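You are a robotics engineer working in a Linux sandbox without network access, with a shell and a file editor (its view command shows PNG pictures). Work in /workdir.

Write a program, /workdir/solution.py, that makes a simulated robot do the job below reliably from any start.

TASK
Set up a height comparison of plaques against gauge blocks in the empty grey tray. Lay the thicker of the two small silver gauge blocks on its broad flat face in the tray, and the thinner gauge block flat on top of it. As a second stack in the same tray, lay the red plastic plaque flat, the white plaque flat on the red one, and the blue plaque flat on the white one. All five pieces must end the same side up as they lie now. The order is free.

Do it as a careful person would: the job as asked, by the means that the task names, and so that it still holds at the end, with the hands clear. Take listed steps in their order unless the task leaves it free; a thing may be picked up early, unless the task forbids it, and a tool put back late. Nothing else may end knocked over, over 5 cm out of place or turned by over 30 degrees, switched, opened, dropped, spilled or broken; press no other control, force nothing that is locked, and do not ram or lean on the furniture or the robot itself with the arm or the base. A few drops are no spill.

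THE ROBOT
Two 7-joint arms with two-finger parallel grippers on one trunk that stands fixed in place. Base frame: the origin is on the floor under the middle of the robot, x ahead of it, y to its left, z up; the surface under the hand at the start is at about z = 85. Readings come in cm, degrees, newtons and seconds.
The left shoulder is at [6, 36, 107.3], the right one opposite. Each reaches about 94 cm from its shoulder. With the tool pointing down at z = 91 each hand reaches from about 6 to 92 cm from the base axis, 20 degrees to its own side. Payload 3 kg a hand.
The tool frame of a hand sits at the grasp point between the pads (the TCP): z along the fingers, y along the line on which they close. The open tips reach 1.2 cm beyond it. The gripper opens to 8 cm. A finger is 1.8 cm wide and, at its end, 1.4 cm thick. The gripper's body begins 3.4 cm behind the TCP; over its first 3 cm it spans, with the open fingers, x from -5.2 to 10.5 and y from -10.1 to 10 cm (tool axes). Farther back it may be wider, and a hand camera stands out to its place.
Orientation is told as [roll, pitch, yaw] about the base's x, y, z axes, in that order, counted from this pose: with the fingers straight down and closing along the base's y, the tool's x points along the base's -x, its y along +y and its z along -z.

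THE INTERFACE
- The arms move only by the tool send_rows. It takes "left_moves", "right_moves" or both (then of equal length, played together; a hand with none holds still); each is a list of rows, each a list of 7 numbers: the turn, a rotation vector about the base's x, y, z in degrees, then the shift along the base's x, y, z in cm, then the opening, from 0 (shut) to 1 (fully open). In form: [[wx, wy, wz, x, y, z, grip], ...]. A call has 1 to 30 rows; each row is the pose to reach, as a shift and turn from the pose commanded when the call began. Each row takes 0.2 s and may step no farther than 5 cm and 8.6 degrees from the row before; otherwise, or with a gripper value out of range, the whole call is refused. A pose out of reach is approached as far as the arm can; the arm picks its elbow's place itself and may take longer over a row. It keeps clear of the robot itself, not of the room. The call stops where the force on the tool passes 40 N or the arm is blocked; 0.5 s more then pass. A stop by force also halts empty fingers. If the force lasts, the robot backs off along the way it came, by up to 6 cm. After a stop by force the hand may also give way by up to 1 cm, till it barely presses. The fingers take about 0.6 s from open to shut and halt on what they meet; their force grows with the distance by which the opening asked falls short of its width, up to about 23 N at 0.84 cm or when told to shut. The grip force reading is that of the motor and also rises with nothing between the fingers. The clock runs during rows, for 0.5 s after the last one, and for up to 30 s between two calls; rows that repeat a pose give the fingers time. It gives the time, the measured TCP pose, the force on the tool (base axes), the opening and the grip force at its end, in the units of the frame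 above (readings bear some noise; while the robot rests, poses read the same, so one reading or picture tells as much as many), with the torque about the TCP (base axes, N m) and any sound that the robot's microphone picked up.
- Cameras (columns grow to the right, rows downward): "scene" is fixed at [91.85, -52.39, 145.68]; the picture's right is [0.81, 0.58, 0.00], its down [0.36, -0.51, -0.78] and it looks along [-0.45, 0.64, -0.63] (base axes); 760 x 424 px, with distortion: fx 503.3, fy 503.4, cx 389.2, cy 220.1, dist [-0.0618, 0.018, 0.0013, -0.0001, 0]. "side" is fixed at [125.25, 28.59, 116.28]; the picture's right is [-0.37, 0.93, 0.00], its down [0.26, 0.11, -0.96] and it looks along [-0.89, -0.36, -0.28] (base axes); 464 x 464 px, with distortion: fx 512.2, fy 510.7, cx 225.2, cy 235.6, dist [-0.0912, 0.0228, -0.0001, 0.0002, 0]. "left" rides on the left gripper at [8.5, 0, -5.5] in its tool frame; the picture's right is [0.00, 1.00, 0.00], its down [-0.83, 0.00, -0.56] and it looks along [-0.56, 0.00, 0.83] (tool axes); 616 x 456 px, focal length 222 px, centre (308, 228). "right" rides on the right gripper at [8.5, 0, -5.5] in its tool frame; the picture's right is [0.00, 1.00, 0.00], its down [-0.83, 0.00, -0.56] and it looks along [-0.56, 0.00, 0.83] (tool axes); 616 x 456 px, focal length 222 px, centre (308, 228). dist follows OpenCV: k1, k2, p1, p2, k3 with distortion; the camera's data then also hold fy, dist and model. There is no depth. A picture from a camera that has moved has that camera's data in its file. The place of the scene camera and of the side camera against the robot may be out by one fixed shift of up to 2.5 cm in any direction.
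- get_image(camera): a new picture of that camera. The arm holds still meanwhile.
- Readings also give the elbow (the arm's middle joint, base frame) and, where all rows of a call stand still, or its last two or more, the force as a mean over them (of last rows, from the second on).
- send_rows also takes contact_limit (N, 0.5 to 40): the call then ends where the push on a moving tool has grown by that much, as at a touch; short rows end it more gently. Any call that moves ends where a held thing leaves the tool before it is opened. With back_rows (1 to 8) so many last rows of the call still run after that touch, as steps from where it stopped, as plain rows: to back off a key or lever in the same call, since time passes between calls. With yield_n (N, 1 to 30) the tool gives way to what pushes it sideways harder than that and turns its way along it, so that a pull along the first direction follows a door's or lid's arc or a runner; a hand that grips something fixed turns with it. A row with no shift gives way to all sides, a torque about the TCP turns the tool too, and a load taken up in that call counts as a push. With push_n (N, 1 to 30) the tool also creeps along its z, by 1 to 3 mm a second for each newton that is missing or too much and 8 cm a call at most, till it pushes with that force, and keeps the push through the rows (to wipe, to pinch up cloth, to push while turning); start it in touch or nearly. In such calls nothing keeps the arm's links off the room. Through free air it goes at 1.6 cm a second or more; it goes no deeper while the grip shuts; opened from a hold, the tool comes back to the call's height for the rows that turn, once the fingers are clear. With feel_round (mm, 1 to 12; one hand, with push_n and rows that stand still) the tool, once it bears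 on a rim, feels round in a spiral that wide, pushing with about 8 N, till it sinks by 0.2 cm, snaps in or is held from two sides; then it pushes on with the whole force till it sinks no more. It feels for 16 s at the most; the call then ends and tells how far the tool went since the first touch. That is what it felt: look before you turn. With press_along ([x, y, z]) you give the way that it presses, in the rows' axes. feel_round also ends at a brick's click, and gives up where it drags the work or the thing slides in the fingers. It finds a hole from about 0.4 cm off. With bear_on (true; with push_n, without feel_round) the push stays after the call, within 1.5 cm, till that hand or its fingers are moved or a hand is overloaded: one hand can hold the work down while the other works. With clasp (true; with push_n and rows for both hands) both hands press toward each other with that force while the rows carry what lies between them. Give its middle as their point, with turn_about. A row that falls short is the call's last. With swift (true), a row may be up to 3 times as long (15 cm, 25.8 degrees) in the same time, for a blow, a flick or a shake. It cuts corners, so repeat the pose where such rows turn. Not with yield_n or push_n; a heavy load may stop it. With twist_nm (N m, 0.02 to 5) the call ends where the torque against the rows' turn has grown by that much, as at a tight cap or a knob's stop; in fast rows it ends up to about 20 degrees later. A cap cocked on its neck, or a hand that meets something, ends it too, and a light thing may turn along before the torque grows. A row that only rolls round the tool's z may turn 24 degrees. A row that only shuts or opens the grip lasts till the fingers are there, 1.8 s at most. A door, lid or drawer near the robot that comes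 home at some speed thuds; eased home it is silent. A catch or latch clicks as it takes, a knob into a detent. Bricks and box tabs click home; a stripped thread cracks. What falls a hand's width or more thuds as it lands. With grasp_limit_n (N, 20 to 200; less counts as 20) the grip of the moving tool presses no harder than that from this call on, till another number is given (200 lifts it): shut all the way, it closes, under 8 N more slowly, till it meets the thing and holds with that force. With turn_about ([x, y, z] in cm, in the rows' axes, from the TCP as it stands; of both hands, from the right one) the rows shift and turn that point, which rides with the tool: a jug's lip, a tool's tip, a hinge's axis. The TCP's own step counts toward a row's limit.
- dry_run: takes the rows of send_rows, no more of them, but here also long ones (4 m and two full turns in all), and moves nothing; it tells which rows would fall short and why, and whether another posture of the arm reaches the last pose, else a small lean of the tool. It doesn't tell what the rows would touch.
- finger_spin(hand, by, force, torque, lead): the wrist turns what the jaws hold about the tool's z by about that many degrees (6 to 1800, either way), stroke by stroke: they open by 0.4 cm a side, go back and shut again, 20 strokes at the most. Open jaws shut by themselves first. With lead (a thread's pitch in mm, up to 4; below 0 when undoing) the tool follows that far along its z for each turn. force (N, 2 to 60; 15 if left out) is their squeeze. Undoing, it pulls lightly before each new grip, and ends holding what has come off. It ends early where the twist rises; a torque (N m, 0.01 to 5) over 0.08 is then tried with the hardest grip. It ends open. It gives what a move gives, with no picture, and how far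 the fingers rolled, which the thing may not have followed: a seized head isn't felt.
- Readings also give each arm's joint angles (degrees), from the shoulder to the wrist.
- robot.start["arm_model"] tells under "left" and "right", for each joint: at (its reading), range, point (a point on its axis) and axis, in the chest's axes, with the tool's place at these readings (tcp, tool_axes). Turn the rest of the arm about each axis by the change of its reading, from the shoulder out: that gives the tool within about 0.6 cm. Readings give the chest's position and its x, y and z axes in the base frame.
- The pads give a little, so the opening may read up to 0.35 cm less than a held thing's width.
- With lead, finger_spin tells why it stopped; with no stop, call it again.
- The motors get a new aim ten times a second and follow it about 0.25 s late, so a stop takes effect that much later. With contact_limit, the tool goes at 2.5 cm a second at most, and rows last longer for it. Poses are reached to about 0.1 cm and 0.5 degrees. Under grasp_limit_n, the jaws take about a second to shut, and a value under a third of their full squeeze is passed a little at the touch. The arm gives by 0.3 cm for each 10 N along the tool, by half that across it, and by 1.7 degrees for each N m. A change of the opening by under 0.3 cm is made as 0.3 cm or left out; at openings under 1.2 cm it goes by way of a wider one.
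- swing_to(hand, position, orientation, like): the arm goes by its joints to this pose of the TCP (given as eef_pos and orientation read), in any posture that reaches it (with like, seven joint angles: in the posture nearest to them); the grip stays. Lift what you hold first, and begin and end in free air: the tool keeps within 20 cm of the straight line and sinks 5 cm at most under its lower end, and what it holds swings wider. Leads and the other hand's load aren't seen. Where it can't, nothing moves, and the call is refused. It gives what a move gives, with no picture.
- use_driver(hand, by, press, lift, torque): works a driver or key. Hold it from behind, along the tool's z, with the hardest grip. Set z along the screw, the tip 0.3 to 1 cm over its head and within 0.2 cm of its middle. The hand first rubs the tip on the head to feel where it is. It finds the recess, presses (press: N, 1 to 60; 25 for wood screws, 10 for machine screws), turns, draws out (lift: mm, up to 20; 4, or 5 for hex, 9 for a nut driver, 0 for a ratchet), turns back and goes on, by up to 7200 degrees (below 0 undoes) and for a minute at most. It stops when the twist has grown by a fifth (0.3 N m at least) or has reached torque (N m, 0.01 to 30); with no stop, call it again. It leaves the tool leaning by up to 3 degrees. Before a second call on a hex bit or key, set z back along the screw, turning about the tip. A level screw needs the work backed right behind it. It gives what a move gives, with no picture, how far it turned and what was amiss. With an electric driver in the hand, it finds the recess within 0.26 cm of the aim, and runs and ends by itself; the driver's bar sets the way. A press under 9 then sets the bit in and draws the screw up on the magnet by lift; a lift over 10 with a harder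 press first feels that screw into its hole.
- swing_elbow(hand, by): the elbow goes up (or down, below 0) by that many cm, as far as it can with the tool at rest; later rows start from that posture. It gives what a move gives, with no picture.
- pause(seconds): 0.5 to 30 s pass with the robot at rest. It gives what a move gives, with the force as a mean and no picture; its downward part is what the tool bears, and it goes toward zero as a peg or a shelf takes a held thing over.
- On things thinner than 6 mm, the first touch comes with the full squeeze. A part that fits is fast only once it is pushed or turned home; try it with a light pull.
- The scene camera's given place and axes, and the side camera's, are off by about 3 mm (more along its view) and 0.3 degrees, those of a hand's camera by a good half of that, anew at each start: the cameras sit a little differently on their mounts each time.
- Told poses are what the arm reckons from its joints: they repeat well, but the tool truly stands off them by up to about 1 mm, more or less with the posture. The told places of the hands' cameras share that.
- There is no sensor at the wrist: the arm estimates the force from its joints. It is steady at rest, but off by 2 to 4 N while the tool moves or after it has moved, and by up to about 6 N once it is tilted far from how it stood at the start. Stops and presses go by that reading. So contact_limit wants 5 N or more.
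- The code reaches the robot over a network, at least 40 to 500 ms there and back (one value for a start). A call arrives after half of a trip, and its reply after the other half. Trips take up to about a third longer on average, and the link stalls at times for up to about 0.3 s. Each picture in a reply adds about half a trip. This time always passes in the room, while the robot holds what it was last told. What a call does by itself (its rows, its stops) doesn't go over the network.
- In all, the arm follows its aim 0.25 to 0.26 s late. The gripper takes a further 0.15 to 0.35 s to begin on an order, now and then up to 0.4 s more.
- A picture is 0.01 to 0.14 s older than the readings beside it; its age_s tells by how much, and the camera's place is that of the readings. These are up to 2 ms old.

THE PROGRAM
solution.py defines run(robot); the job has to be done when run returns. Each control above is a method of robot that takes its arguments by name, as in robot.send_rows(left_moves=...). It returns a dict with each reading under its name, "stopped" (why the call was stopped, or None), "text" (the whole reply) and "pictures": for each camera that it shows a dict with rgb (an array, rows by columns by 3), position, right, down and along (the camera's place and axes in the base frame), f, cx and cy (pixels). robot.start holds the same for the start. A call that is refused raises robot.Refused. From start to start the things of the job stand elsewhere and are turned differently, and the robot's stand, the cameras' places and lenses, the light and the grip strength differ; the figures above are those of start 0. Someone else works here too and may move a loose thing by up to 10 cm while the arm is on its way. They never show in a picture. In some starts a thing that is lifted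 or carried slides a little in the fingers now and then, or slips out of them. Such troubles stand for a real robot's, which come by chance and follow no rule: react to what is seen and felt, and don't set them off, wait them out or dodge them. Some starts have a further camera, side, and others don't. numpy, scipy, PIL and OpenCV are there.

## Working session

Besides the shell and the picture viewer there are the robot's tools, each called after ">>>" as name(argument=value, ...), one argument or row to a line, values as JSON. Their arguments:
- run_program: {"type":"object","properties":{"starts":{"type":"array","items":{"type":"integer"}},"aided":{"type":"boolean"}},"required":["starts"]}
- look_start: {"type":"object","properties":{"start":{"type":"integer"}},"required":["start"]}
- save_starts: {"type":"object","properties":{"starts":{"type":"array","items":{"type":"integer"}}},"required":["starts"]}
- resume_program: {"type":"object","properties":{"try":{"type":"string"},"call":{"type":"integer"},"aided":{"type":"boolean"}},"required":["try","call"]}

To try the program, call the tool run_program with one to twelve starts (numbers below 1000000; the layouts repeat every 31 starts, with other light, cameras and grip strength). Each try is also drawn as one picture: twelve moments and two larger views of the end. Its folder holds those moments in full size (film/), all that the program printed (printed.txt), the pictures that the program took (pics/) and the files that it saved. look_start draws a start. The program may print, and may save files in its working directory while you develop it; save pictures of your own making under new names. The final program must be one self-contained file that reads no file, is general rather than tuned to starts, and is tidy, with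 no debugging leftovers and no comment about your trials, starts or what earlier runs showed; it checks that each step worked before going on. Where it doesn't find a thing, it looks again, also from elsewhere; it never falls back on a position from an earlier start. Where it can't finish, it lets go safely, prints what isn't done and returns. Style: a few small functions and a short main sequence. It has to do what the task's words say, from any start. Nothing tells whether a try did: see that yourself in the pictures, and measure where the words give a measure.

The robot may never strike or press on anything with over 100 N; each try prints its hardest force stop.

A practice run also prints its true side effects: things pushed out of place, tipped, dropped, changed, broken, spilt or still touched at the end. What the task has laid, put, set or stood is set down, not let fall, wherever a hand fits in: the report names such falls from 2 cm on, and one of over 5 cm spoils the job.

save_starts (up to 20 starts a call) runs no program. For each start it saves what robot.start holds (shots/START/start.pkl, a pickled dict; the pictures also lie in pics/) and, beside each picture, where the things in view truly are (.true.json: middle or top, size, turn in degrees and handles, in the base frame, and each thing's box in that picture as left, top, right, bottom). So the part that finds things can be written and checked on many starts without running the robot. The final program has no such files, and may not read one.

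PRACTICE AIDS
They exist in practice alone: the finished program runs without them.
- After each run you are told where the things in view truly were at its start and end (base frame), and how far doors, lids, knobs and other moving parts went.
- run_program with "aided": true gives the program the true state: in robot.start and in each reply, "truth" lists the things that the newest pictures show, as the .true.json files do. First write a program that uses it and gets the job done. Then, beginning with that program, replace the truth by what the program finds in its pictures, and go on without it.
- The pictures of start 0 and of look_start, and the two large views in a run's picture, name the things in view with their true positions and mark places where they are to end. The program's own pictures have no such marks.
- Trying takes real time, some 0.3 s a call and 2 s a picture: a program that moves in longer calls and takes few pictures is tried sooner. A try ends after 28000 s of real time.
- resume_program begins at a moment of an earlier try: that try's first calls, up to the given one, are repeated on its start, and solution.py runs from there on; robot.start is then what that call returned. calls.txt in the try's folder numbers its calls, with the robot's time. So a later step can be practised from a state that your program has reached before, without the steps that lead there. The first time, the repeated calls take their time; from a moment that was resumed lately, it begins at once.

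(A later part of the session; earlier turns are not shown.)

View /tmp/m0.png

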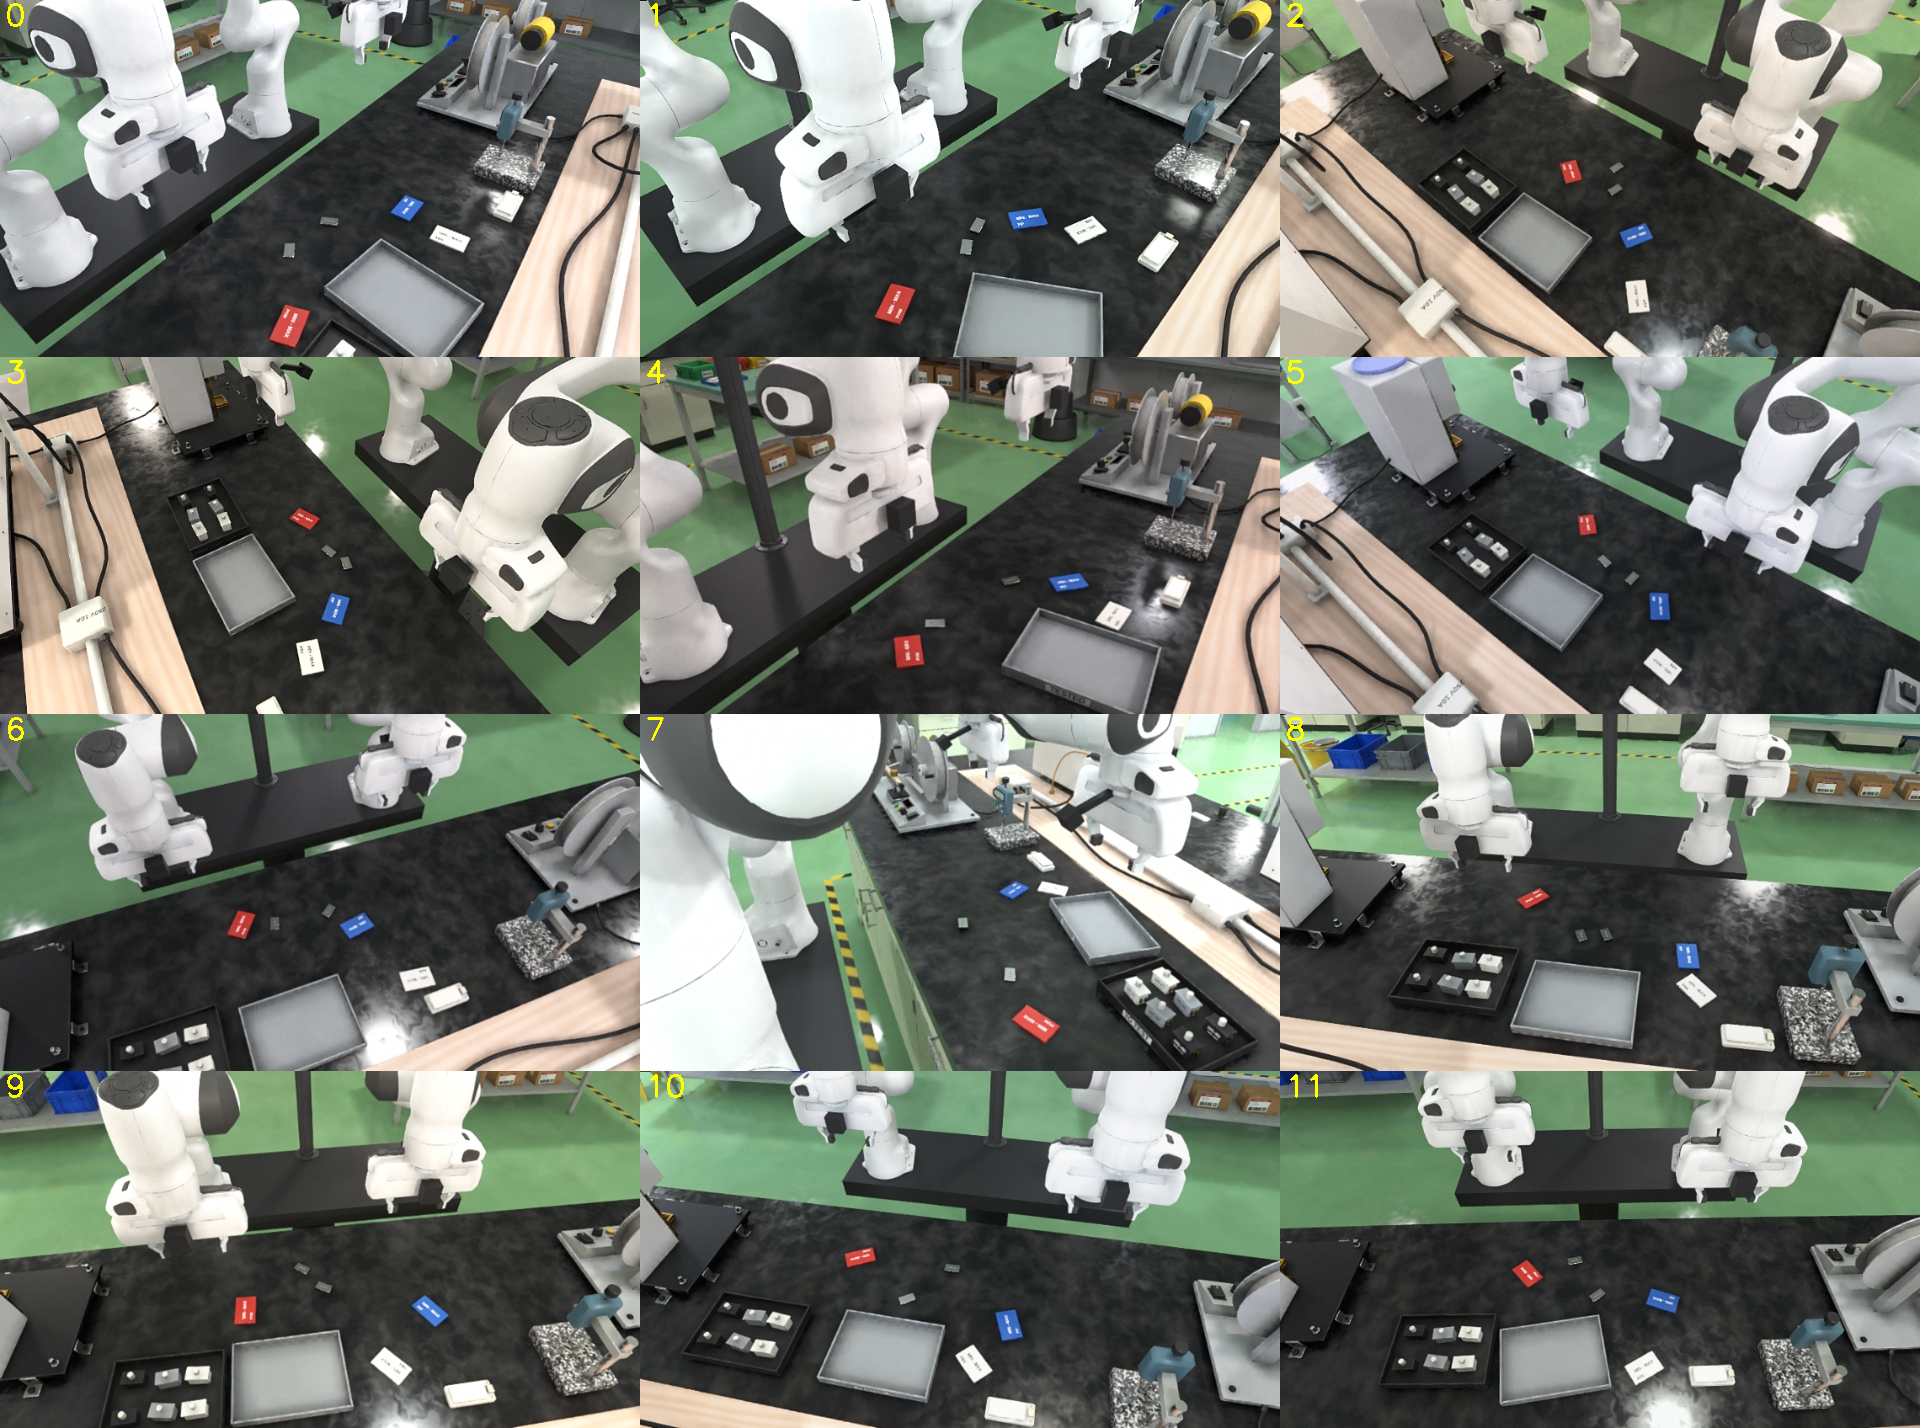

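```bash
cd /workdir && tail -n +121 lay.txt; python3 -c "
import cv2,numpy as np
for c in ['left','right']:
    ims=[]
    for s in range(0,9):
        im=cv2.imread(f'shots/{s}/pics/000_{c}.png'); cv2.putText(im,str(s),(5,25),0,1,(0,255,255),2); ims.append(im)
    cv2.imwrite(f'/tmp/m{c}.png',np.vstack([np.hstack(ims[i*3:i*3+3]) for i in range(3)]))
"
```

```text
     test plaque [62.9, 18.1, 85.2] [7.0, 4.5, 0.5] 9.0
     sample tray [68.0, -10.0, 86.1] [22.0, 16.0, 2.2] -71.0
15 ['scene', 'right', 'left', 'side'] [65.23, 23.76, 113.69] [48.28, -23.7, 111.25] [0.0, 0.0, 107.3] [111.01  42.52 137.81]
     gauge block [54.0, 2.7, 85.5] [3.5, 2.0, 1.0] -15.0
     tested sample tray [78.8, -5.7, 85.4] [19.2, 13.2] -177.0
     gauge block [60.3, -7.4, 85.2] [3.5, 2.0, 0.5] 140.0
     test plaque [49.9, -9.3, 85.2] [7.0, 4.5, 0.5] 85.0
     test plaque [75.4, 9.7, 85.2] [7.0, 4.5, 0.5] 129.0
     test plaque [65.5, 17.3, 85.2] [7.0, 4.5, 0.5] 171.0
     thickness gauge [80.0, 40.0, 93.7] [11.0, 14.0, 17.5] -90.0
     lamp module [84.0, 27.7, 86.1] [9.0, 4.0, 2.2] -90.0
16 ['scene', 'right', 'left', 'side'] [53.16, 17.03, 109.73] [48.45, -20.24, 104.88] [0.01, -0.01, 107.3] [ 80.22 -65.99 148.17]
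     gauge block [57.9, -0.9, 85.5] [3.5, 2.0, 1.0] 68.0
     tested sample tray [78.8, -15.2, 85.4] [19.2, 13.2] -85.0
     gauge block [59.2, -15.1, 85.2] [3.5, 2.0, 0.5] -129.0
     test plaque [60.1, -25.5, 85.2] [7.0, 4.5, 0.5] 179.0
     test plaque [80.8, 14.9, 85.2] [7.0, 4.5, 0.5] 50.0
     test plaque [67.9, 13.5, 85.2] [7.0, 4.5, 0.5] -100.0
     sample tray [78.8, -15.2, 86.1] [22.0, 16.0, 2.2] -85.0
     lamp module [89.0, 16.1, 86.1] [9.0, 4.0, 2.2] -90.0
     thickness gauge [85.0, 40.0, 93.7] [11.0, 14.0, 17.5] -90.0
17 ['scene', 'right', 'left', 'side'] [54.81, 23.55, 108.82] [44.92, -27.83, 115.37] [-0.01, 0.0, 107.31] [103.95  37.23 146.55]
     gauge block [59.2, -6.3, 85.5] [3.5, 2.0, 1.0] 36.0
     tested sample tray [75.3, -14.5, 85.4] [19.2, 13.2] -166.0
     gauge block [48.8, -10.2, 85.2] [3.5, 2.0, 0.5] -180.0
     test plaque [57.2, -19.2, 85.2] [7.0, 4.5, 0.5] 117.0
     test plaque [73.9, 4.8, 85.2] [7.0, 4.5, 0.5] -4.0
     test plaque [69.0, 16.3, 85.2] [7.0, 4.5, 0.5] 15.0
     lamp module [84.0, 19.8, 86.1] [9.0, 4.0, 2.2] -90.0
     thickness gauge [80.0, 45.0, 93.7] [11.0, 14.0, 17.5] -90.0
18 ['scene', 'right', 'left', 'side'] [44.32, 26.25, 110.26] [50.57, -19.14, 111.65] [-0.01, -0.0, 107.3] [107.23   6.69 159.08]
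     gauge block [49.8, 12.4, 85.5] [3.5, 2.0, 1.0] -153.0
     tested sample tray [71.4, -6.5, 85.4] [19.2, 13.2] 12.0
     gauge block [52.0, -2.4, 85.2] [3.5, 2.0, 0.5] -143.0
     test plaque [49.6, -18.0, 85.2] [7.0, 4.5, 0.5] 68.0
     test plaque [66.9, 14.4, 85.2] [7.0, 4.5, 0.5] -130.0
     test plaque [56.2, 15.0, 85.2] [7.0, 4.5, 0.5] -90.0
     sample tray [67.2, -29.0, 86.1] [22.0, 16.0, 2.2] -90.0
19 ['scene', 'right', 'left', 'side'] [56.39, 25.91, 105.27] [56.15, -19.39, 107.9] [-0.0, -0.01, 107.3] [ 87.09  52.85 152.25]
     gauge block [52.2, -3.5, 85.5] [3.5, 2.0, 1.0] -166.0
     tested sample tray [76.2, -9.0, 85.4] [19.2, 13.2] -88.0
     gauge block [52.9, -7.6, 85.2] [3.5, 2.0, 0.5] 180.0
     test plaque [50.8, -17.0, 85.2] [7.0, 4.5, 0.5] -4.0
     test plaque [72.6, 7.9, 85.2] [7.0, 4.5, 0.5] -177.0
     test plaque [64.6, 17.7, 85.2] [7.0, 4.5, 0.5] 78.0
     thickness gauge [75.0, 40.0, 93.7] [11.0, 14.0, 17.5] -90.0
     sample tray [76.2, -9.0, 86.1] [22.0, 16.0, 2.2] -88.0
20 ['scene', 'right', 'left', 'side'] [61.2, 20.2, 106.76] [50.09, -18.17, 107.63] [0.01, -0.01, 107.29] [ 98.25 -32.21 164.68]
     gauge block [68.9, 8.7, 85.5] [3.5, 2.0, 1.0] 98.0
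     tested sample tray [83.4, -1.3, 85.4] [19.2, 13.2] 101.0
     gauge block [56.3, 0.3, 85.2] [3.5, 2.0, 0.5] 103.0
     test plaque [54.6, -19.9, 85.2] [7.0, 4.5, 0.5] -28.0
     test plaque [83.2, 16.4, 85.2] [7.0, 4.5, 0.5] 99.0
     test plaque [76.1, 16.2, 85.2] [7.0, 4.5, 0.5] -85.0
     lamp module [89.0, 30.0, 86.1] [9.0, 4.0, 2.2] -90.0
     sample tray [83.4, -1.3, 86.1] [22.0, 16.0, 2.2] 101.0
21 ['scene', 'right', 'left', 'side'] [61.59, 13.02, 113.63] [52.43, -26.28, 109.37] [-0.01, -0.02, 107.3] [  84.11 -105.88  155.89]
     gauge block [57.8, -11.0, 85.5] [3.5, 2.0, 1.0] 0.0
     tested sample tray [77.3, -13.0, 85.4] [19.2, 13.2] -17.0
     gauge block [57.7, -19.9, 85.2] [3.5, 2.0, 0.5] -75.0
     test plaque [62.1, -32.8, 85.2] [7.0, 4.5, 0.5] 82.0
     test plaque [74.3, 13.3, 85.2] [7.0, 4.5, 0.5] 51.0
     test plaque [65.5, 10.4, 85.2] [7.0, 4.5, 0.5] -2.0
     lamp module [84.0, 17.3, 86.1] [9.0, 4.0, 2.2] -90.0
22 ['scene', 'right', 'left', 'side'] [53.21, 14.04, 113.52] [46.84, -21.91, 112.25] [0.01, 0.01, 107.32] [102.86 -55.54 147.09]
     gauge block [60.7, 3.6, 85.5] [3.5, 2.0, 1.0] -146.0
     tested sample tray [81.4, -12.5, 85.4] [19.2, 13.2] 91.0
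     gauge block [57.4, -10.2, 85.2] [3.5, 2.0, 0.5] 32.0
     test plaque [65.2, -27.2, 85.2] [7.0, 4.5, 0.5] 84.0
     test plaque [80.8, 10.9, 85.2] [7.0, 4.5, 0.5] 143.0
     test plaque [70.6, 12.2, 85.2] [7.0, 4.5, 0.5] 137.0
     sample tray [81.4, -12.5, 86.1] [22.0, 16.0, 2.2] 91.0
23 ['scene', 'right', 'left', 'side'] [58.83, 36.5, 112.73] [52.6, -14.46, 108.38] [0.0, 0.0, 107.29] [115.02  15.97 152.32]
     gauge block [49.2, 12.4, 85.5] [3.5, 2.0, 1.0] 107.0
     tested sample tray [72.8, -0.9, 85.4] [19.2, 13.2] -81.0
     gauge block [50.0, -2.1, 85.2] [3.5, 2.0, 0.5] -133.0
     test plaque [50.4, -14.1, 85.2] [7.0, 4.5, 0.5] 134.0
     test plaque [74.6, 24.1, 85.2] [7.0, 4.5, 0.5] -104.0
     test plaque [62.1, 20.3, 85.2] [7.0, 4.5, 0.5] -133.0
     sample tray [72.8, -0.9, 86.1] [22.0, 16.0, 2.2] -81.0
     thickness gauge [80.0, 50.0, 93.7] [11.0, 14.0, 17.5] -90.0
24 ['scene', 'right', 'left', 'side'] [63.08, 15.66, 110.36] [56.27, -36.14, 107.28] [0.0, 0.0, 107.31] [113.35   5.13 143.94]
     gauge block [51.4, -5.7, 85.5] [3.5, 2.0, 1.0] -150.0
     tested sample tray [75.3, -19.7, 85.4] [19.2, 13.2] -93.0
     gauge block [53.2, -14.1, 85.2] [3.5, 2.0, 0.5] -171.0
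     test plaque [55.7, -32.7, 85.2] [7.0, 4.5, 0.5] 65.0
     test plaque [64.4, 8.9, 85.2] [7.0, 4.5, 0.5] 164.0
     test plaque [59.0, -1.8, 85.2] [7.0, 4.5, 0.5] -165.0
25 ['scene', 'right', 'left', 'side'] [56.01, 24.14, 111.19] [53.34, -27.55, 105.77] [-0.01, 0.01, 107.3] [ 94.12  24.61 165.63]
     gauge block [49.7, 2.3, 85.5] [3.5, 2.0, 1.0] -169.0
     tested sample tray [74.5, -6.9, 85.4] [19.2, 13.2] 160.0
     gauge block [53.7, -13.0, 85.2] [3.5, 2.0, 0.5] -139.0
     test plaque [49.1, -21.3, 85.2] [7.0, 4.5, 0.5] 87.0
     test plaque [68.3, 19.1, 85.2] [7.0, 4.5, 0.5] 80.0
     test plaque [58.3, 16.2, 85.2] [7.0, 4.5, 0.5] 112.0
     sample tray [77.0, -34.5, 86.1] [22.0, 16.0, 2.2] -90.0
26 ['scene', 'right', 'left', 'side'] [61.21, 22.07, 111.05] [64.87, -23.1, 107.09] [0.0, -0.0, 107.31] [ 91.41  18.35 163.19]
     gauge block [50.3, 9.8, 85.5] [3.5, 2.0, 1.0] 98.0
     tested sample tray [72.7, -8.9, 85.4] [19.2, 13.2] 98.0
     gauge block [46.3, -5.8, 85.2] [3.5, 2.0, 0.5] 14.0
     test plaque [55.0, -22.4, 85.2] [7.0, 4.5, 0.5] -163.0
     test plaque [71.2, 14.9, 85.2] [7.0, 4.5, 0.5] 96.0
     test plaque [57.9, 13.2, 85.2] [7.0, 4.5, 0.5] 110.0
     sample tray [72.0, -35.8, 86.1] [22.0, 16.0, 2.2] -90.0
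27 ['scene', 'right', 'left', 'side'] [56.5, 35.29, 113.8] [57.22, -14.25, 110.0] [-0.01, 0.01, 107.3] [113.95  27.66 159.91]
     gauge block [67.3, 7.7, 85.5] [3.5, 2.0, 1.0] -94.0
     tested sample tray [82.0, -0.5, 85.4] [19.2, 13.2] -88.0
     gauge block [57.0, 0.9, 85.2] [3.5, 2.0, 0.5] 171.0
     test plaque [53.9, -13.9, 85.2] [7.0, 4.5, 0.5] -14.0
     test plaque [79.8, 16.9, 85.2] [7.0, 4.5, 0.5] 20.0
     test plaque [69.5, 22.6, 85.2] [7.0, 4.5, 0.5] 32.0
28 ['scene', 'right', 'left', 'side'] [56.59, 20.23, 114.47] [54.61, -35.1, 108.67] [0.01, -0.0, 107.29] [ 85.46 -44.11 160.42]
     gauge block [60.4, -2.6, 85.5] [3.5, 2.0, 1.0] -24.0
     tested sample tray [77.0, -15.3, 85.4] [19.2, 13.2] -88.0
     gauge block [62.2, -12.1, 85.2] [3.5, 2.0, 0.5] 107.0
     test plaque [56.3, -26.4, 85.2] [7.0, 4.5, 0.5] -162.0
     test plaque [77.6, 5.6, 85.2] [7.0, 4.5, 0.5] 106.0
     test plaque [64.7, 10.1, 85.2] [7.0, 4.5, 0.5] 93.0
     sample tray [77.0, -40.3, 86.1] [22.0, 16.0, 2.2] -90.0
29 ['scene', 'right', 'left', 'side'] [46.48, 26.61, 111.22] [64.98, -11.75, 107.59] [-0.0, -0.0, 107.3] [ 91.22  56.9  149.2 ]
     gauge block [50.6, 13.4, 85.5] [3.5, 2.0, 1.0] -142.0
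     tested sample tray [76.2, 3.0, 85.4] [19.2, 13.2] 80.0
     gauge block [47.3, -0.4, 85.2] [3.5, 2.0, 0.5] 152.0
     test plaque [51.7, -13.3, 85.2] [7.0, 4.5, 0.5] 154.0
     test plaque [72.7, 20.8, 85.2] [7.0, 4.5, 0.5] 70.0
     test plaque [55.1, 26.4, 85.2] [7.0, 4.5, 0.5] -138.0
     sample tray [68.5, -24.0, 86.1] [22.0, 16.0, 2.2] -90.0
30 ['scene', 'right', 'left', 'side'] [57.88, 15.15, 106.99] [47.74, -24.61, 110.97] [0.0, 0.01, 107.3] [119.78  -0.73 146.14]
     gauge block [64.3, -11.1, 85.5] [3.5, 2.0, 1.0] 167.0
     tested sample tray [82.0, -17.7, 85.4] [19.2, 13.2] -88.0
     gauge block [59.0, -20.2, 85.2] [3.5, 2.0, 0.5] -120.0
     test plaque [62.3, -27.5, 85.2] [7.0, 4.5, 0.5] -147.0
     test plaque [78.6, 4.7, 85.2] [7.0, 4.5, 0.5] 64.0
     test plaque [68.6, 6.7, 85.2] [7.0, 4.5, 0.5] -92.0
     lamp module [89.0, 14.3, 86.1] [9.0, 4.0, 2.2] -90.0
     thickness gauge [85.0, 40.0, 93.7] [11.0, 14.0, 17.5] -90.0
     sample tray [82.0, -17.7, 86.1] [22.0, 16.0, 2.2] -88.0
```

View /tmp/mright.png

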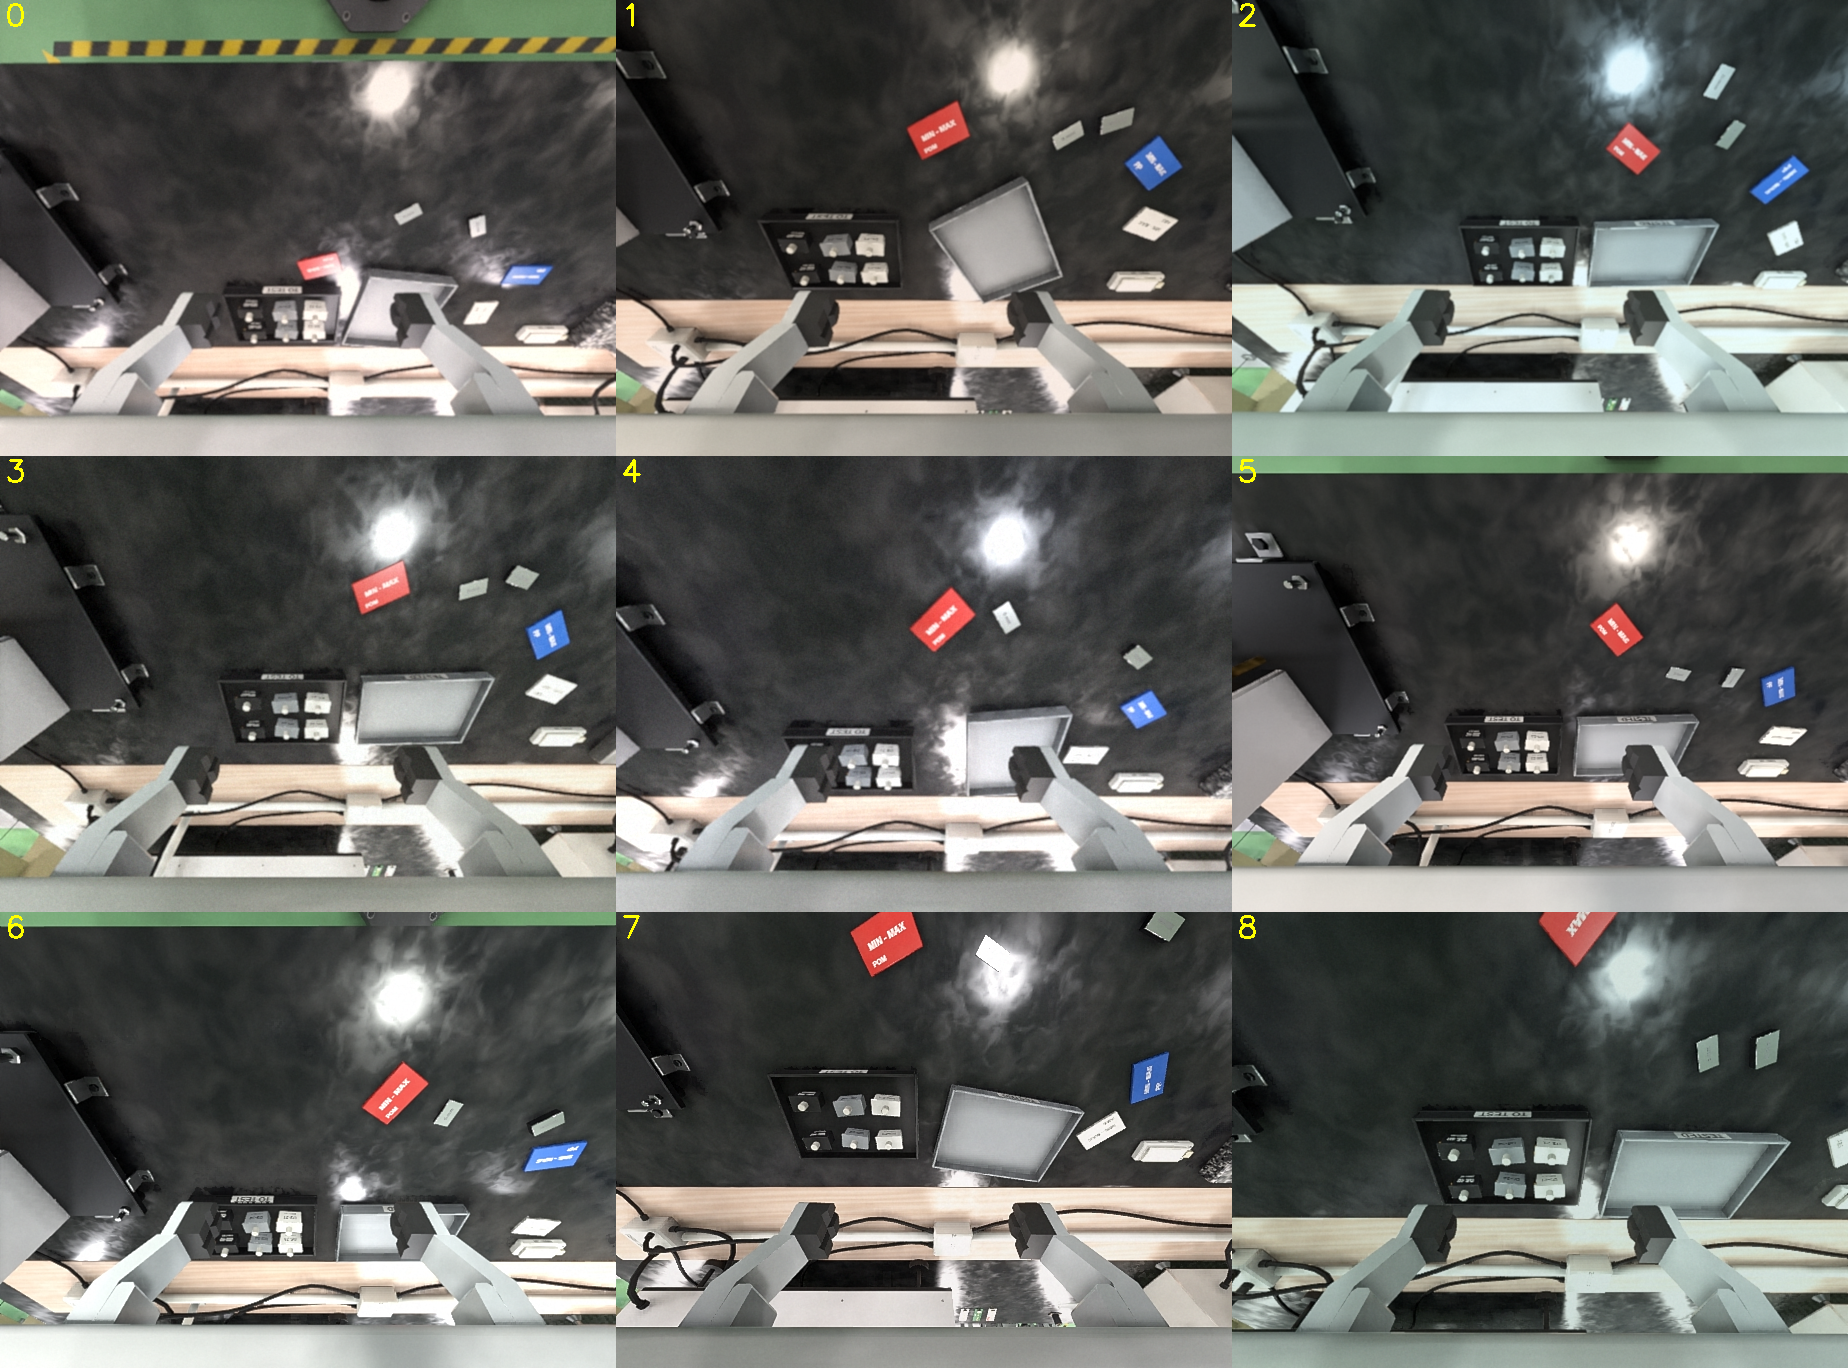

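```bash
cd /workdir && cat > solution.py <<'E'
import numpy as np, pickle, time
from scipy.spatial.transform import Rotation as Rot

def run(robot):
    st = {'r': robot.start}
    def pose(h):
        r = st['r']
        return np.array(r[h+'_eef_pos']), Rot.from_euler('xyz', r[h+'_orientation'], degrees=True)
    def move(h, p, yaw, grip, step=4.0, **kw):
        p0, R0 = pose(h)
        w = (Rot.from_euler('z', yaw, degrees=True) * R0.inv()).as_rotvec(degrees=True)
        d = np.array(p) - p0
        n = int(max(1, np.ceil(np.linalg.norm(d)/step), np.ceil(np.linalg.norm(w)/8)))
        rows = [[*(w*k/n), *(d*k/n), grip] for k in range(1, n+1)]
        r = robot.send_rows(**{h+'_moves': [[float(v) for v in x] for x in rows]}, **kw)
        st['r'] = r
        print('MOVE', h, np.round(p,2), yaw, '->', r[h+'_eef_pos'], r[h+'_orientation'], r[h+'_wrist_force'], r[h+'_gripper_width'], r[h+'_grip_force'], r['stopped'], r['time'], list(r['pictures']))
        return r
    def pic(c):
        r = robot.get_image(camera=c)
        return r
    T = robot.start['truth']
    print(T)
    r = move('right', [55, -10, 100], 0, 1)
    print(r['text']); print(r.keys())
    r = pic('right'); print(r['text']); print(r.keys())
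    print(robot.dry_run(right_moves=[[0,0,0,22,8,-13,1],[0,0,0,24,8,-13,1],[0,0,0,26,8,-13,1]])['text'])
    move('right', [55, 0.4, 94], 26, 0.4); pic('right')
    move('right', [55, 0.4, 89], 26, 0.4); pic('right')
    r = move('right', [55, 0.4, 85.8], 26, 0.4, step=0.5, contact_limit=6); print(r['text']); pic('right')
    p, _ = pose('right')
    r = move('right', [55, 0.4, p[2]+0.25], 26, 0.4)
    r = move('right', [55, 0.4, p[2]+0.1], 26, 0.0); print(r['text']); pic('right'); pic('side')
    move('right', [55, 0.4, 90], 26, 0.0); pic('right')
    move('right', [72, -5, 90], -8, 0.0); pic('right')
    r = move('right', [72, -5, 86.0], -8, 0.0, step=0.5, contact_limit=6); print(r['text'])
    p, _ = pose('right')
    r = move('right', p, -8, 0.4)
    move('right', [72, -5, 90], -8, 0.4); pic('right')
    move('right', [72, -5, 95], -8, 1); pic('right')
    move('right', [76, -10, 98], 0, 1); pic('right'); pic('scene')
E
```

```text
(no output)
```

>>> run_program(
  starts=[0],
  aided=true,
)

```text
start 0: the program ran to its end; ended at 24 s after 26 calls; force stops 0; side effects: none; picture: runs/003_start0/film.png
truly, at the start (base frame, cm): gauge block middle [55.0, 0.4, 85.5], turned 26.0 degrees; tested sample tray top [76.4, -8.2, 85.4], turned 172.0 degrees; gauge block middle [53.1, -10.3, 85.2], turned 125.0 degrees; test plaque middle [63.7, -23.0, 85.2], turned -72.0 degrees; test plaque middle [77.2, 10.8, 85.2], turned 3.0 degrees; test plaque middle [66.0, 14.1, 85.2], turned -90.0 degrees; thickness gauge zero button middle [75.1, 38.4, 97.6], slid to -0.0 (shut 0.0, open 0.3); thickness gauge spindle middle [77.0, 40.0, 100.7], slid to -0.0 (shut 0.0, open 3.5); white door switch plunger middle [74.0, -23.8, 88.7], slid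 to -0.0 (shut 0.0, open 0.8); grey door switch plunger middle [74.1, -29.5, 88.7], slid to -0.0 (shut 0.0, open 0.8); door switch middle [74.0, -23.8, 86.7], turned -95.0 degrees; black door switch plunger middle [73.4, -36.1, 88.7], slid to -0.0 (shut 0.0, open 0.8); door switch middle [74.1, -29.5, 86.7], turned -85.0 degrees; door switch middle [73.4, -36.1, 86.7], turned -91.0 degrees; sample tray middle [77.0, -29.9, 86.1], turned -90.0 degrees; second white door switch plunger middle [80.7, -23.9, 88.7], slid to -0.0 (shut 0.0, open 0.8)
truly, at the end (base frame, cm): gauge block middle [47.8, 2.4, 85.5], turned 27.0 degrees; tested sample tray top [76.4, -8.3, 85.4], turned 172.0 degrees; gauge block middle [53.1, -10.3, 85.2], turned 125.0 degrees; test plaque middle [63.7, -23.0, 85.2], turned -72.0 degrees; test plaque middle [77.2, 10.8, 85.2], turned 3.0 degrees; test plaque middle [66.0, 14.1, 85.2], turned -90.0 degrees; sample tray middle [76.4, -8.3, 86.1], turned 172.0 degrees; white door switch plunger middle [74.0, -23.8, 88.7], slid to -0.0 (shut 0.0, open 0.8); second white door switch plunger middle [80.7, -23.9, 88.7], slid to -0.0 (shut 0.0, open 0.8); door switch middle [74.0, -23.8, 86.7], turned -95.0 degrees; door switch middle [80.7, -23.9, 86.7], turned -88.0 degrees; grey door switch plunger middle [74.1, -29.5, 88.7], slid to -0.0 (shut 0.0, open 0.8); second grey door switch plunger middle [80.4, -29.7, 88.7], slid to -0.0 (shut 0.0, open 0.8); door switch middle [74.1, -29.5, 86.7], turned -85.0 degrees; door switch middle [80.4, -29.7, 86.7], turned -98.0 degrees; sample tray middle [77.0, -29.9, 86.1], turned -90.0 degrees
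truly, parts that move: thickness gauge zero button slides from 0 (shut) to 3 (open) mm: -0 at the start, -0 to -0 on the way, -0 at the end; thickness gauge spindle slides from 0 (shut) to 35 (open) mm: -0 at the start, -0 to -0 on the way, -0 at the end; white door switch plunger slides from 0 (shut) to 8 (open) mm: -0 at the start, -0 to -0 on the way, -0 at the end; grey door switch plunger slides from 0 (shut) to 8 (open) mm: -0 at the start, -0 to -0 on the way, -0 at the end; black door switch plunger slides from 0 (shut) to 8 (open) mm: -0 at the start, -0 to -0 on the way, -0 at the end; second white door switch plunger slides from 0 (shut) to 8 (open) mm: -0 at the start, -0 to -0 on the way, -0 at the end; island bench switches drawer slides from 0 (shut) to 420 (open) mm: 0 at the start, 0 to 0 on the way, 0 at the end; second grey door switch plunger slides from 0 (shut) to 8 (open) mm: -0 at the start, -0 to -0 on the way, -0 at the end
2]
left_wrist_force: [2.3, -0.3, 0.4]
left_torque: [-0.15, 0.32, 0.11]
left_gripper_width: 8.01
left_grip_force: 0.1
left_joint angles: [6.2, -19.0, 8.6, 129.0, 2.9, 69.8, 13.5]
left_elbow: [3.31, 35.02, 139.79]
right_eef_pos: [55.01, 0.39, 86.47]
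right_orientation: [-0.4, -0.1, 26.3]
right_wrist_force: [-0.8, 1.2, 0.6]
right_torque: [-0.2, 0.05, 0.15]
right_gripper_width: 0.0
right_grip_force: 18.1
right_joint angles: [20.9, 27.9, 16.3, 113.9, -12.5, 39.8, 18.7]
right_elbow: [25.51, -26.1, 131.5]
right joints allow a turn about the tool's z of: [140.0, -250.0]
chest position: [-0.02, -0.01, 107.3]
chest axes: [[1.0, 0.0, 0.0], [0.0, 1.0, 0.0], [0.0, 0.0, 1.0]]
MOVE right [55.   0.4 90. ] 26 -> [54.97, 0.5, 90.0] [0.1, -0.3, 25.8] [-0.2, 1.6, 1.3] 0.0 18.2 None 12.6 []
MOVE right [72 -5 90] -8 -> [71.99, -5.09, 89.99] [0.1, 0.0, -8.0] [-0.8, 1.7, -0.7] 0.0 17.9 None 15.0 []
MOVE right [72. -5. 86.] -8 -> [72.03, -4.97, 86.67] [0.1, 0.0, -7.9] [-0.9, 0.8, 1.8] 0.0 18.2 stopped in row 8 (right hand): the force on the tool changed by as much as was asked; the commanded pose now lies on the row's line, as far along as the tool got 17.8 []
time: 17.8
left_eef_pos: [49.61, 23.61, 113.6]
left_orientation: [0.0, 0.0, 0.2]
left_wrist_force: [0.7, 0.0, -0.3]
left_torque: [-0.11, 0.17, 0.03]
left_gripper_width: 8.01
left_grip_force: 0.1
left_joint angles: [6.2, -18.9, 8.6, 129.0, 2.9, 69.8, 13.5]
left_elbow: [3.31, 35.02, 139.79]
right_eef_pos: [72.03, -4.97, 86.67]
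right_orientation: [0.1, 0.0, -7.9]
right_wrist_force: [-0.9, 0.8, 1.8]
right_torque: [0.06, -0.1, 0.06]
right_gripper_width: 0.0
right_grip_force: 18.2
right_joint angles: [19.6, 45.8, 7.4, 80.8, -6.5, 53.8, 36.4]
right_elbow: [32.41, -25.5, 123.42]
right joints allow a turn about the tool's z of: [100.0, -260.0]
chest position: [-0.02, -0.01, 107.3]
chest axes: [[1.0, 0.0, 0.0], [0.0, 1.0, 0.0], [0.0, 0.0, 1.0]]
stopped in row 8 (right hand): the force on the tool changed by as much as was asked; the commanded pose now lies on the row's line, as far along as the tool got
MOVE right [72.03 -4.97 86.67] -8 -> [72.04, -4.97, 86.67] [0.1, 0.0, -7.9] [-0.9, 0.8, 1.8] 3.19 0.1 None 19.2 []
MOVE right [72 -5 90] -8 -> [71.98, -5.07, 89.98] [-0.1, 0.1, -7.9] [0.0, -0.4, 0.2] 3.19 0.1 None 20.1 []
MOVE right [72 -5 95] -8 -> [71.97, -4.89, 95.02] [-0.2, 0.1, -7.9] [-1.9, 0.4, 0.3] 7.98 0.0 None 22.0 []
MOVE right [ 76 -10  98] 0 -> [76.04, -10.05, 98.02] [0.2, -0.2, -0.3] [-0.7, 0.0, -0.6] 7.98 0.1 None 23.6 []
```

```bash
cd /workdir/runs/003_start0 && ls . pics film; cut -c1-330 printed.txt | grep -v '^left_\|^chest' | head -90; cat calls.txt | cut -c1-150 | head -30
```

```text
.:
calls.txt
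film
film.png
pics
printed.txt
solution.py

film:
00_0s.png
01_6s.png
02_6s.png
03_11s.png
04_11s.png
05_18s.png
06_18s.png
07_24s.png
08_24s.png
09_24s.png
10_24s.png
11_24s.png

pics:
000_left.json
000_left.png
000_right.json
000_right.png
000_scene.json
000_scene.png
000_side.json
000_side.png
002_right.json
002_right.png
005_right.json
005_right.png
008_right.json
008_right.png
010_right.json
010_right.png
014_right.json
014_right.png
015_side.json
015_side.png
017_right.json
017_right.png
019_right.json
019_right.png
024_right.json
024_right.png
026_right.json
026_right.png
029_right.json
029_right.png
030_scene.json
030_scene.png
[{'name': 'gauge block', 'centre': [55.0, 0.4, 85.5], 'size': [3.5, 2.0, 1.0], 'yaw': 26.0, 'tilt': 0, 'foot_top_z': [85.0, 86.0]}, {'name': 'tested sample tray', 'top': [76.4, -8.2, 85.4], 'size': [19.2, 13.2], 'yaw': 172.0}, {'name': 'gauge block', 'centre': [53.1, -10.3, 85.2], 'size': [3.5, 2.0, 0.5], 'yaw': 125.0, 'tilt': 0
MOVE right [ 55 -10 100] 0 -> [55.01, -9.94, 100.01] [-0.1, 0.0, 0.1] [-1.1, 0.3, 0.5] 8.01 0.0 None 1.7 []
time: 1.7
right_eef_pos: [55.01, -9.94, 100.01]
right_orientation: [-0.1, 0.0, 0.1]
right_wrist_force: [-1.1, 0.3, 0.5]
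right_torque: [0.07, 0.01, 0.08]
right_gripper_width: 8.01
right_grip_force: 0.0
right_joint angles: [13.9, 6.1, 14.3, 122.2, -2.0, 52.1, 29.4]
right_elbow: [16.5, -31.32, 137.9]
right joints allow a turn about the tool's z of: [90.0, -240.0]
dict_keys(['stopped', 'text', 'time', 'left_eef_pos', 'left_orientation', 'left_wrist_force', 'left_torque', 'left_gripper_width', 'left_grip_force', 'left_joint angles', 'left_elbow', 'right_eef_pos', 'right_orientation', 'right_wrist_force', 'right_torque', 'right_gripper_width', 'right_grip_force', 'right_joint angles', 'righ
taken
dict_keys(['stopped', 'text', 'taken', 'truth', 'pictures'])
right hand would fall short: row 3 (row 3: the arm is stretched; short by 1.8 cm and 0.0 degrees; no clear posture reaches the last pose from here; it does with the tool turned by [21.0, -21.0, 0.0] degrees about the base axes)
MOVE right [55.   0.4 94. ] 26 -> [55.03, 0.38, 93.97] [0.1, -0.1, 25.8] [-1.5, -0.4, 0.1] 3.16 0.0 None 4.2 []
MOVE right [55.   0.4 89. ] 26 -> [54.95, 0.37, 89.01] [0.1, -0.1, 25.8] [-1.9, 0.4, 0.4] 3.16 0.0 None 5.7 []
MOVE right [55.   0.4 85.8] 26 -> [55.0, 0.38, 86.27] [0.1, 0.0, 26.3] [0.7, 0.7, 0.6] 3.16 0.0 stopped in row 7 (right hand): the force on the tool changed by as much as was asked; the commanded pose now lies on the row's line, as far along as the tool got 8.3 []
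time: 8.3
right_eef_pos: [55.0, 0.38, 86.27]
right_orientation: [0.1, 0.0, 26.3]
right_wrist_force: [0.7, 0.7, 0.6]
right_torque: [-0.07, -0.11, 0.17]
right_gripper_width: 3.16
right_grip_force: 0.0
right_joint angles: [20.5, 28.1, 16.5, 113.9, -12.1, 39.5, 18.3]
right_elbow: [25.69, -26.09, 131.41]
right joints allow a turn about the tool's z of: [140.0, -250.0]
stopped in row 7 (right hand): the force on the tool changed by as much as was asked; the commanded pose now lies on the row's line, as far along as the tool got
MOVE right [55.    0.4  86.52] 26 -> [55.02, 0.37, 86.45] [0.0, 0.5, 25.7] [-0.6, -0.5, 1.0] 3.16 0.1 None 9.5 []
MOVE right [55.    0.4  86.37] 26 -> [55.01, 0.39, 86.47] [-0.4, -0.1, 26.3] [-0.8, 1.2, 0.6] 0.0 18.1 None 10.9 []
time: 10.9
right_eef_pos: [55.01, 0.39, 86.47]
right_orientation: [-0.4, -0.1, 26.3]
right_wrist_force: [-0.8, 1.2, 0.6]
right_torque: [-0.2, 0.05, 0.15]
right_gripper_width: 0.0
right_grip_force: 18.1
right_joint angles: [20.9, 27.9, 16.3, 113.9, -12.5, 39.8, 18.7]
right_elbow: [25.51, -26.1, 131.5]
right joints allow a turn about the tool's z of: [140.0, -250.0]
MOVE right [55.   0.4 90. ] 26 -> [54.97, 0.5, 90.0] [0.1, -0.3, 25.8] [-0.2, 1.6, 1.3] 0.0 18.2 None 12.6 []
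MOVE right [72 -5 90] -8 -> [71.99, -5.09, 89.99] [0.1, 0.0, -8.0] [-0.8, 1.7, -0.7] 0.0 17.9 None 15.0 []
MOVE right [72. -5. 86.] -8 -> [72.03, -4.97, 86.67] [0.1, 0.0, -7.9] [-0.9, 0.8, 1.8] 0.0 18.2 stopped in row 8 (right hand): the force on the tool changed by as much as was asked; the commanded pose now lies on the row's line, as far along as the tool got 17.8 []
time: 17.8
right_eef_pos: [72.03, -4.97, 86.67]
right_orientation: [0.1, 0.0, -7.9]
right_wrist_force: [-0.9, 0.8, 1.8]
right_torque: [0.06, -0.1, 0.06]
right_gripper_width: 0.0
right_grip_force: 18.2
right_joint angles: [19.6, 45.8, 7.4, 80.8, -6.5, 53.8, 36.4]
right_elbow: [32.41, -25.5, 123.42]
right joints allow a turn about the tool's z of: [100.0, -260.0]
stopped in row 8 (right hand): the force on the tool changed by as much as was asked; the commanded pose now lies on the row's line, as far along as the tool got
MOVE right [72.03 -4.97 86.67] -8 -> [72.04, -4.97, 86.67] [0.1, 0.0, -7.9] [-0.9, 0.8, 1.8] 3.19 0.1 None 19.2 []
MOVE right [72 -5 90] -8 -> [71.98, -5.07, 89.98] [-0.1, 0.1, -7.9] [0.0, -0.4, 0.2] 3.19 0.1 None 20.1 []
MOVE right [72 -5 95] -8 -> [71.97, -4.89, 95.02] [-0.2, 0.1, -7.9] [-1.9, 0.4, 0.3] 7.98 0.0 None 22.0 []
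MOVE right [ 76 -10  98] 0 -> [76.04, -10.05, 98.02] [0.2, -0.2, -0.3] [-0.7, 0.0, -0.6] 7.98 0.1 None 23.6 []
1 1.7 s send_rows
2 1.9 s get_image
3 2.2 s dry_run
4 4.2 s send_rows
5 4.4 s get_image
6 5.7 s send_rows
7 5.9 s get_image
8 8.3 s send_rows
9 8.5 s get_image
10 9.5 s send_rows
11 10.9 s send_rows
12 11.1 s get_image
13 11.4 s get_image
14 12.6 s send_rows
15 12.8 s get_image
16 15.0 s send_rows
17 15.3 s get_image
18 17.8 s send_rows
19 19.2 s send_rows
20 20.1 s send_rows
21 20.3 s get_image
22 22.0 s send_rows
23 22.2 s get_image
24 23.6 s send_rows
25 23.8 s get_image
26 24.2 s get_image
```

```bash
cd /workdir && cat > mont.py <<'E'
import sys,cv2,numpy as np,os
out=sys.argv[1]; cols=int(sys.argv[2]); sc=float(sys.argv[3]); fs=sys.argv[4:]
ims=[]
for f in fs:
    im=cv2.resize(cv2.imread(f),(int(616*sc),int(456*sc)),interpolation=cv2.INTER_AREA if sc<1 else cv2.INTER_CUBIC); cv2.putText(im,os.path.basename(f)[:-4],(5,18),0,.55,(0,255,255),2); ims.append(im)
while len(ims)%cols: ims.append(ims[0]*0)
cv2.imwrite(out,np.vstack([np.hstack(ims[i:i+cols]) for i in range(0,len(ims),cols)]))
E
cd runs/003_start0/pics && python3 /workdir/mont.py /tmp/m.png 3 1 002_right.png 005_right.png 008_right.png 014_right.png 019_right.png 029_right.png
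```

```text
(no output)
```

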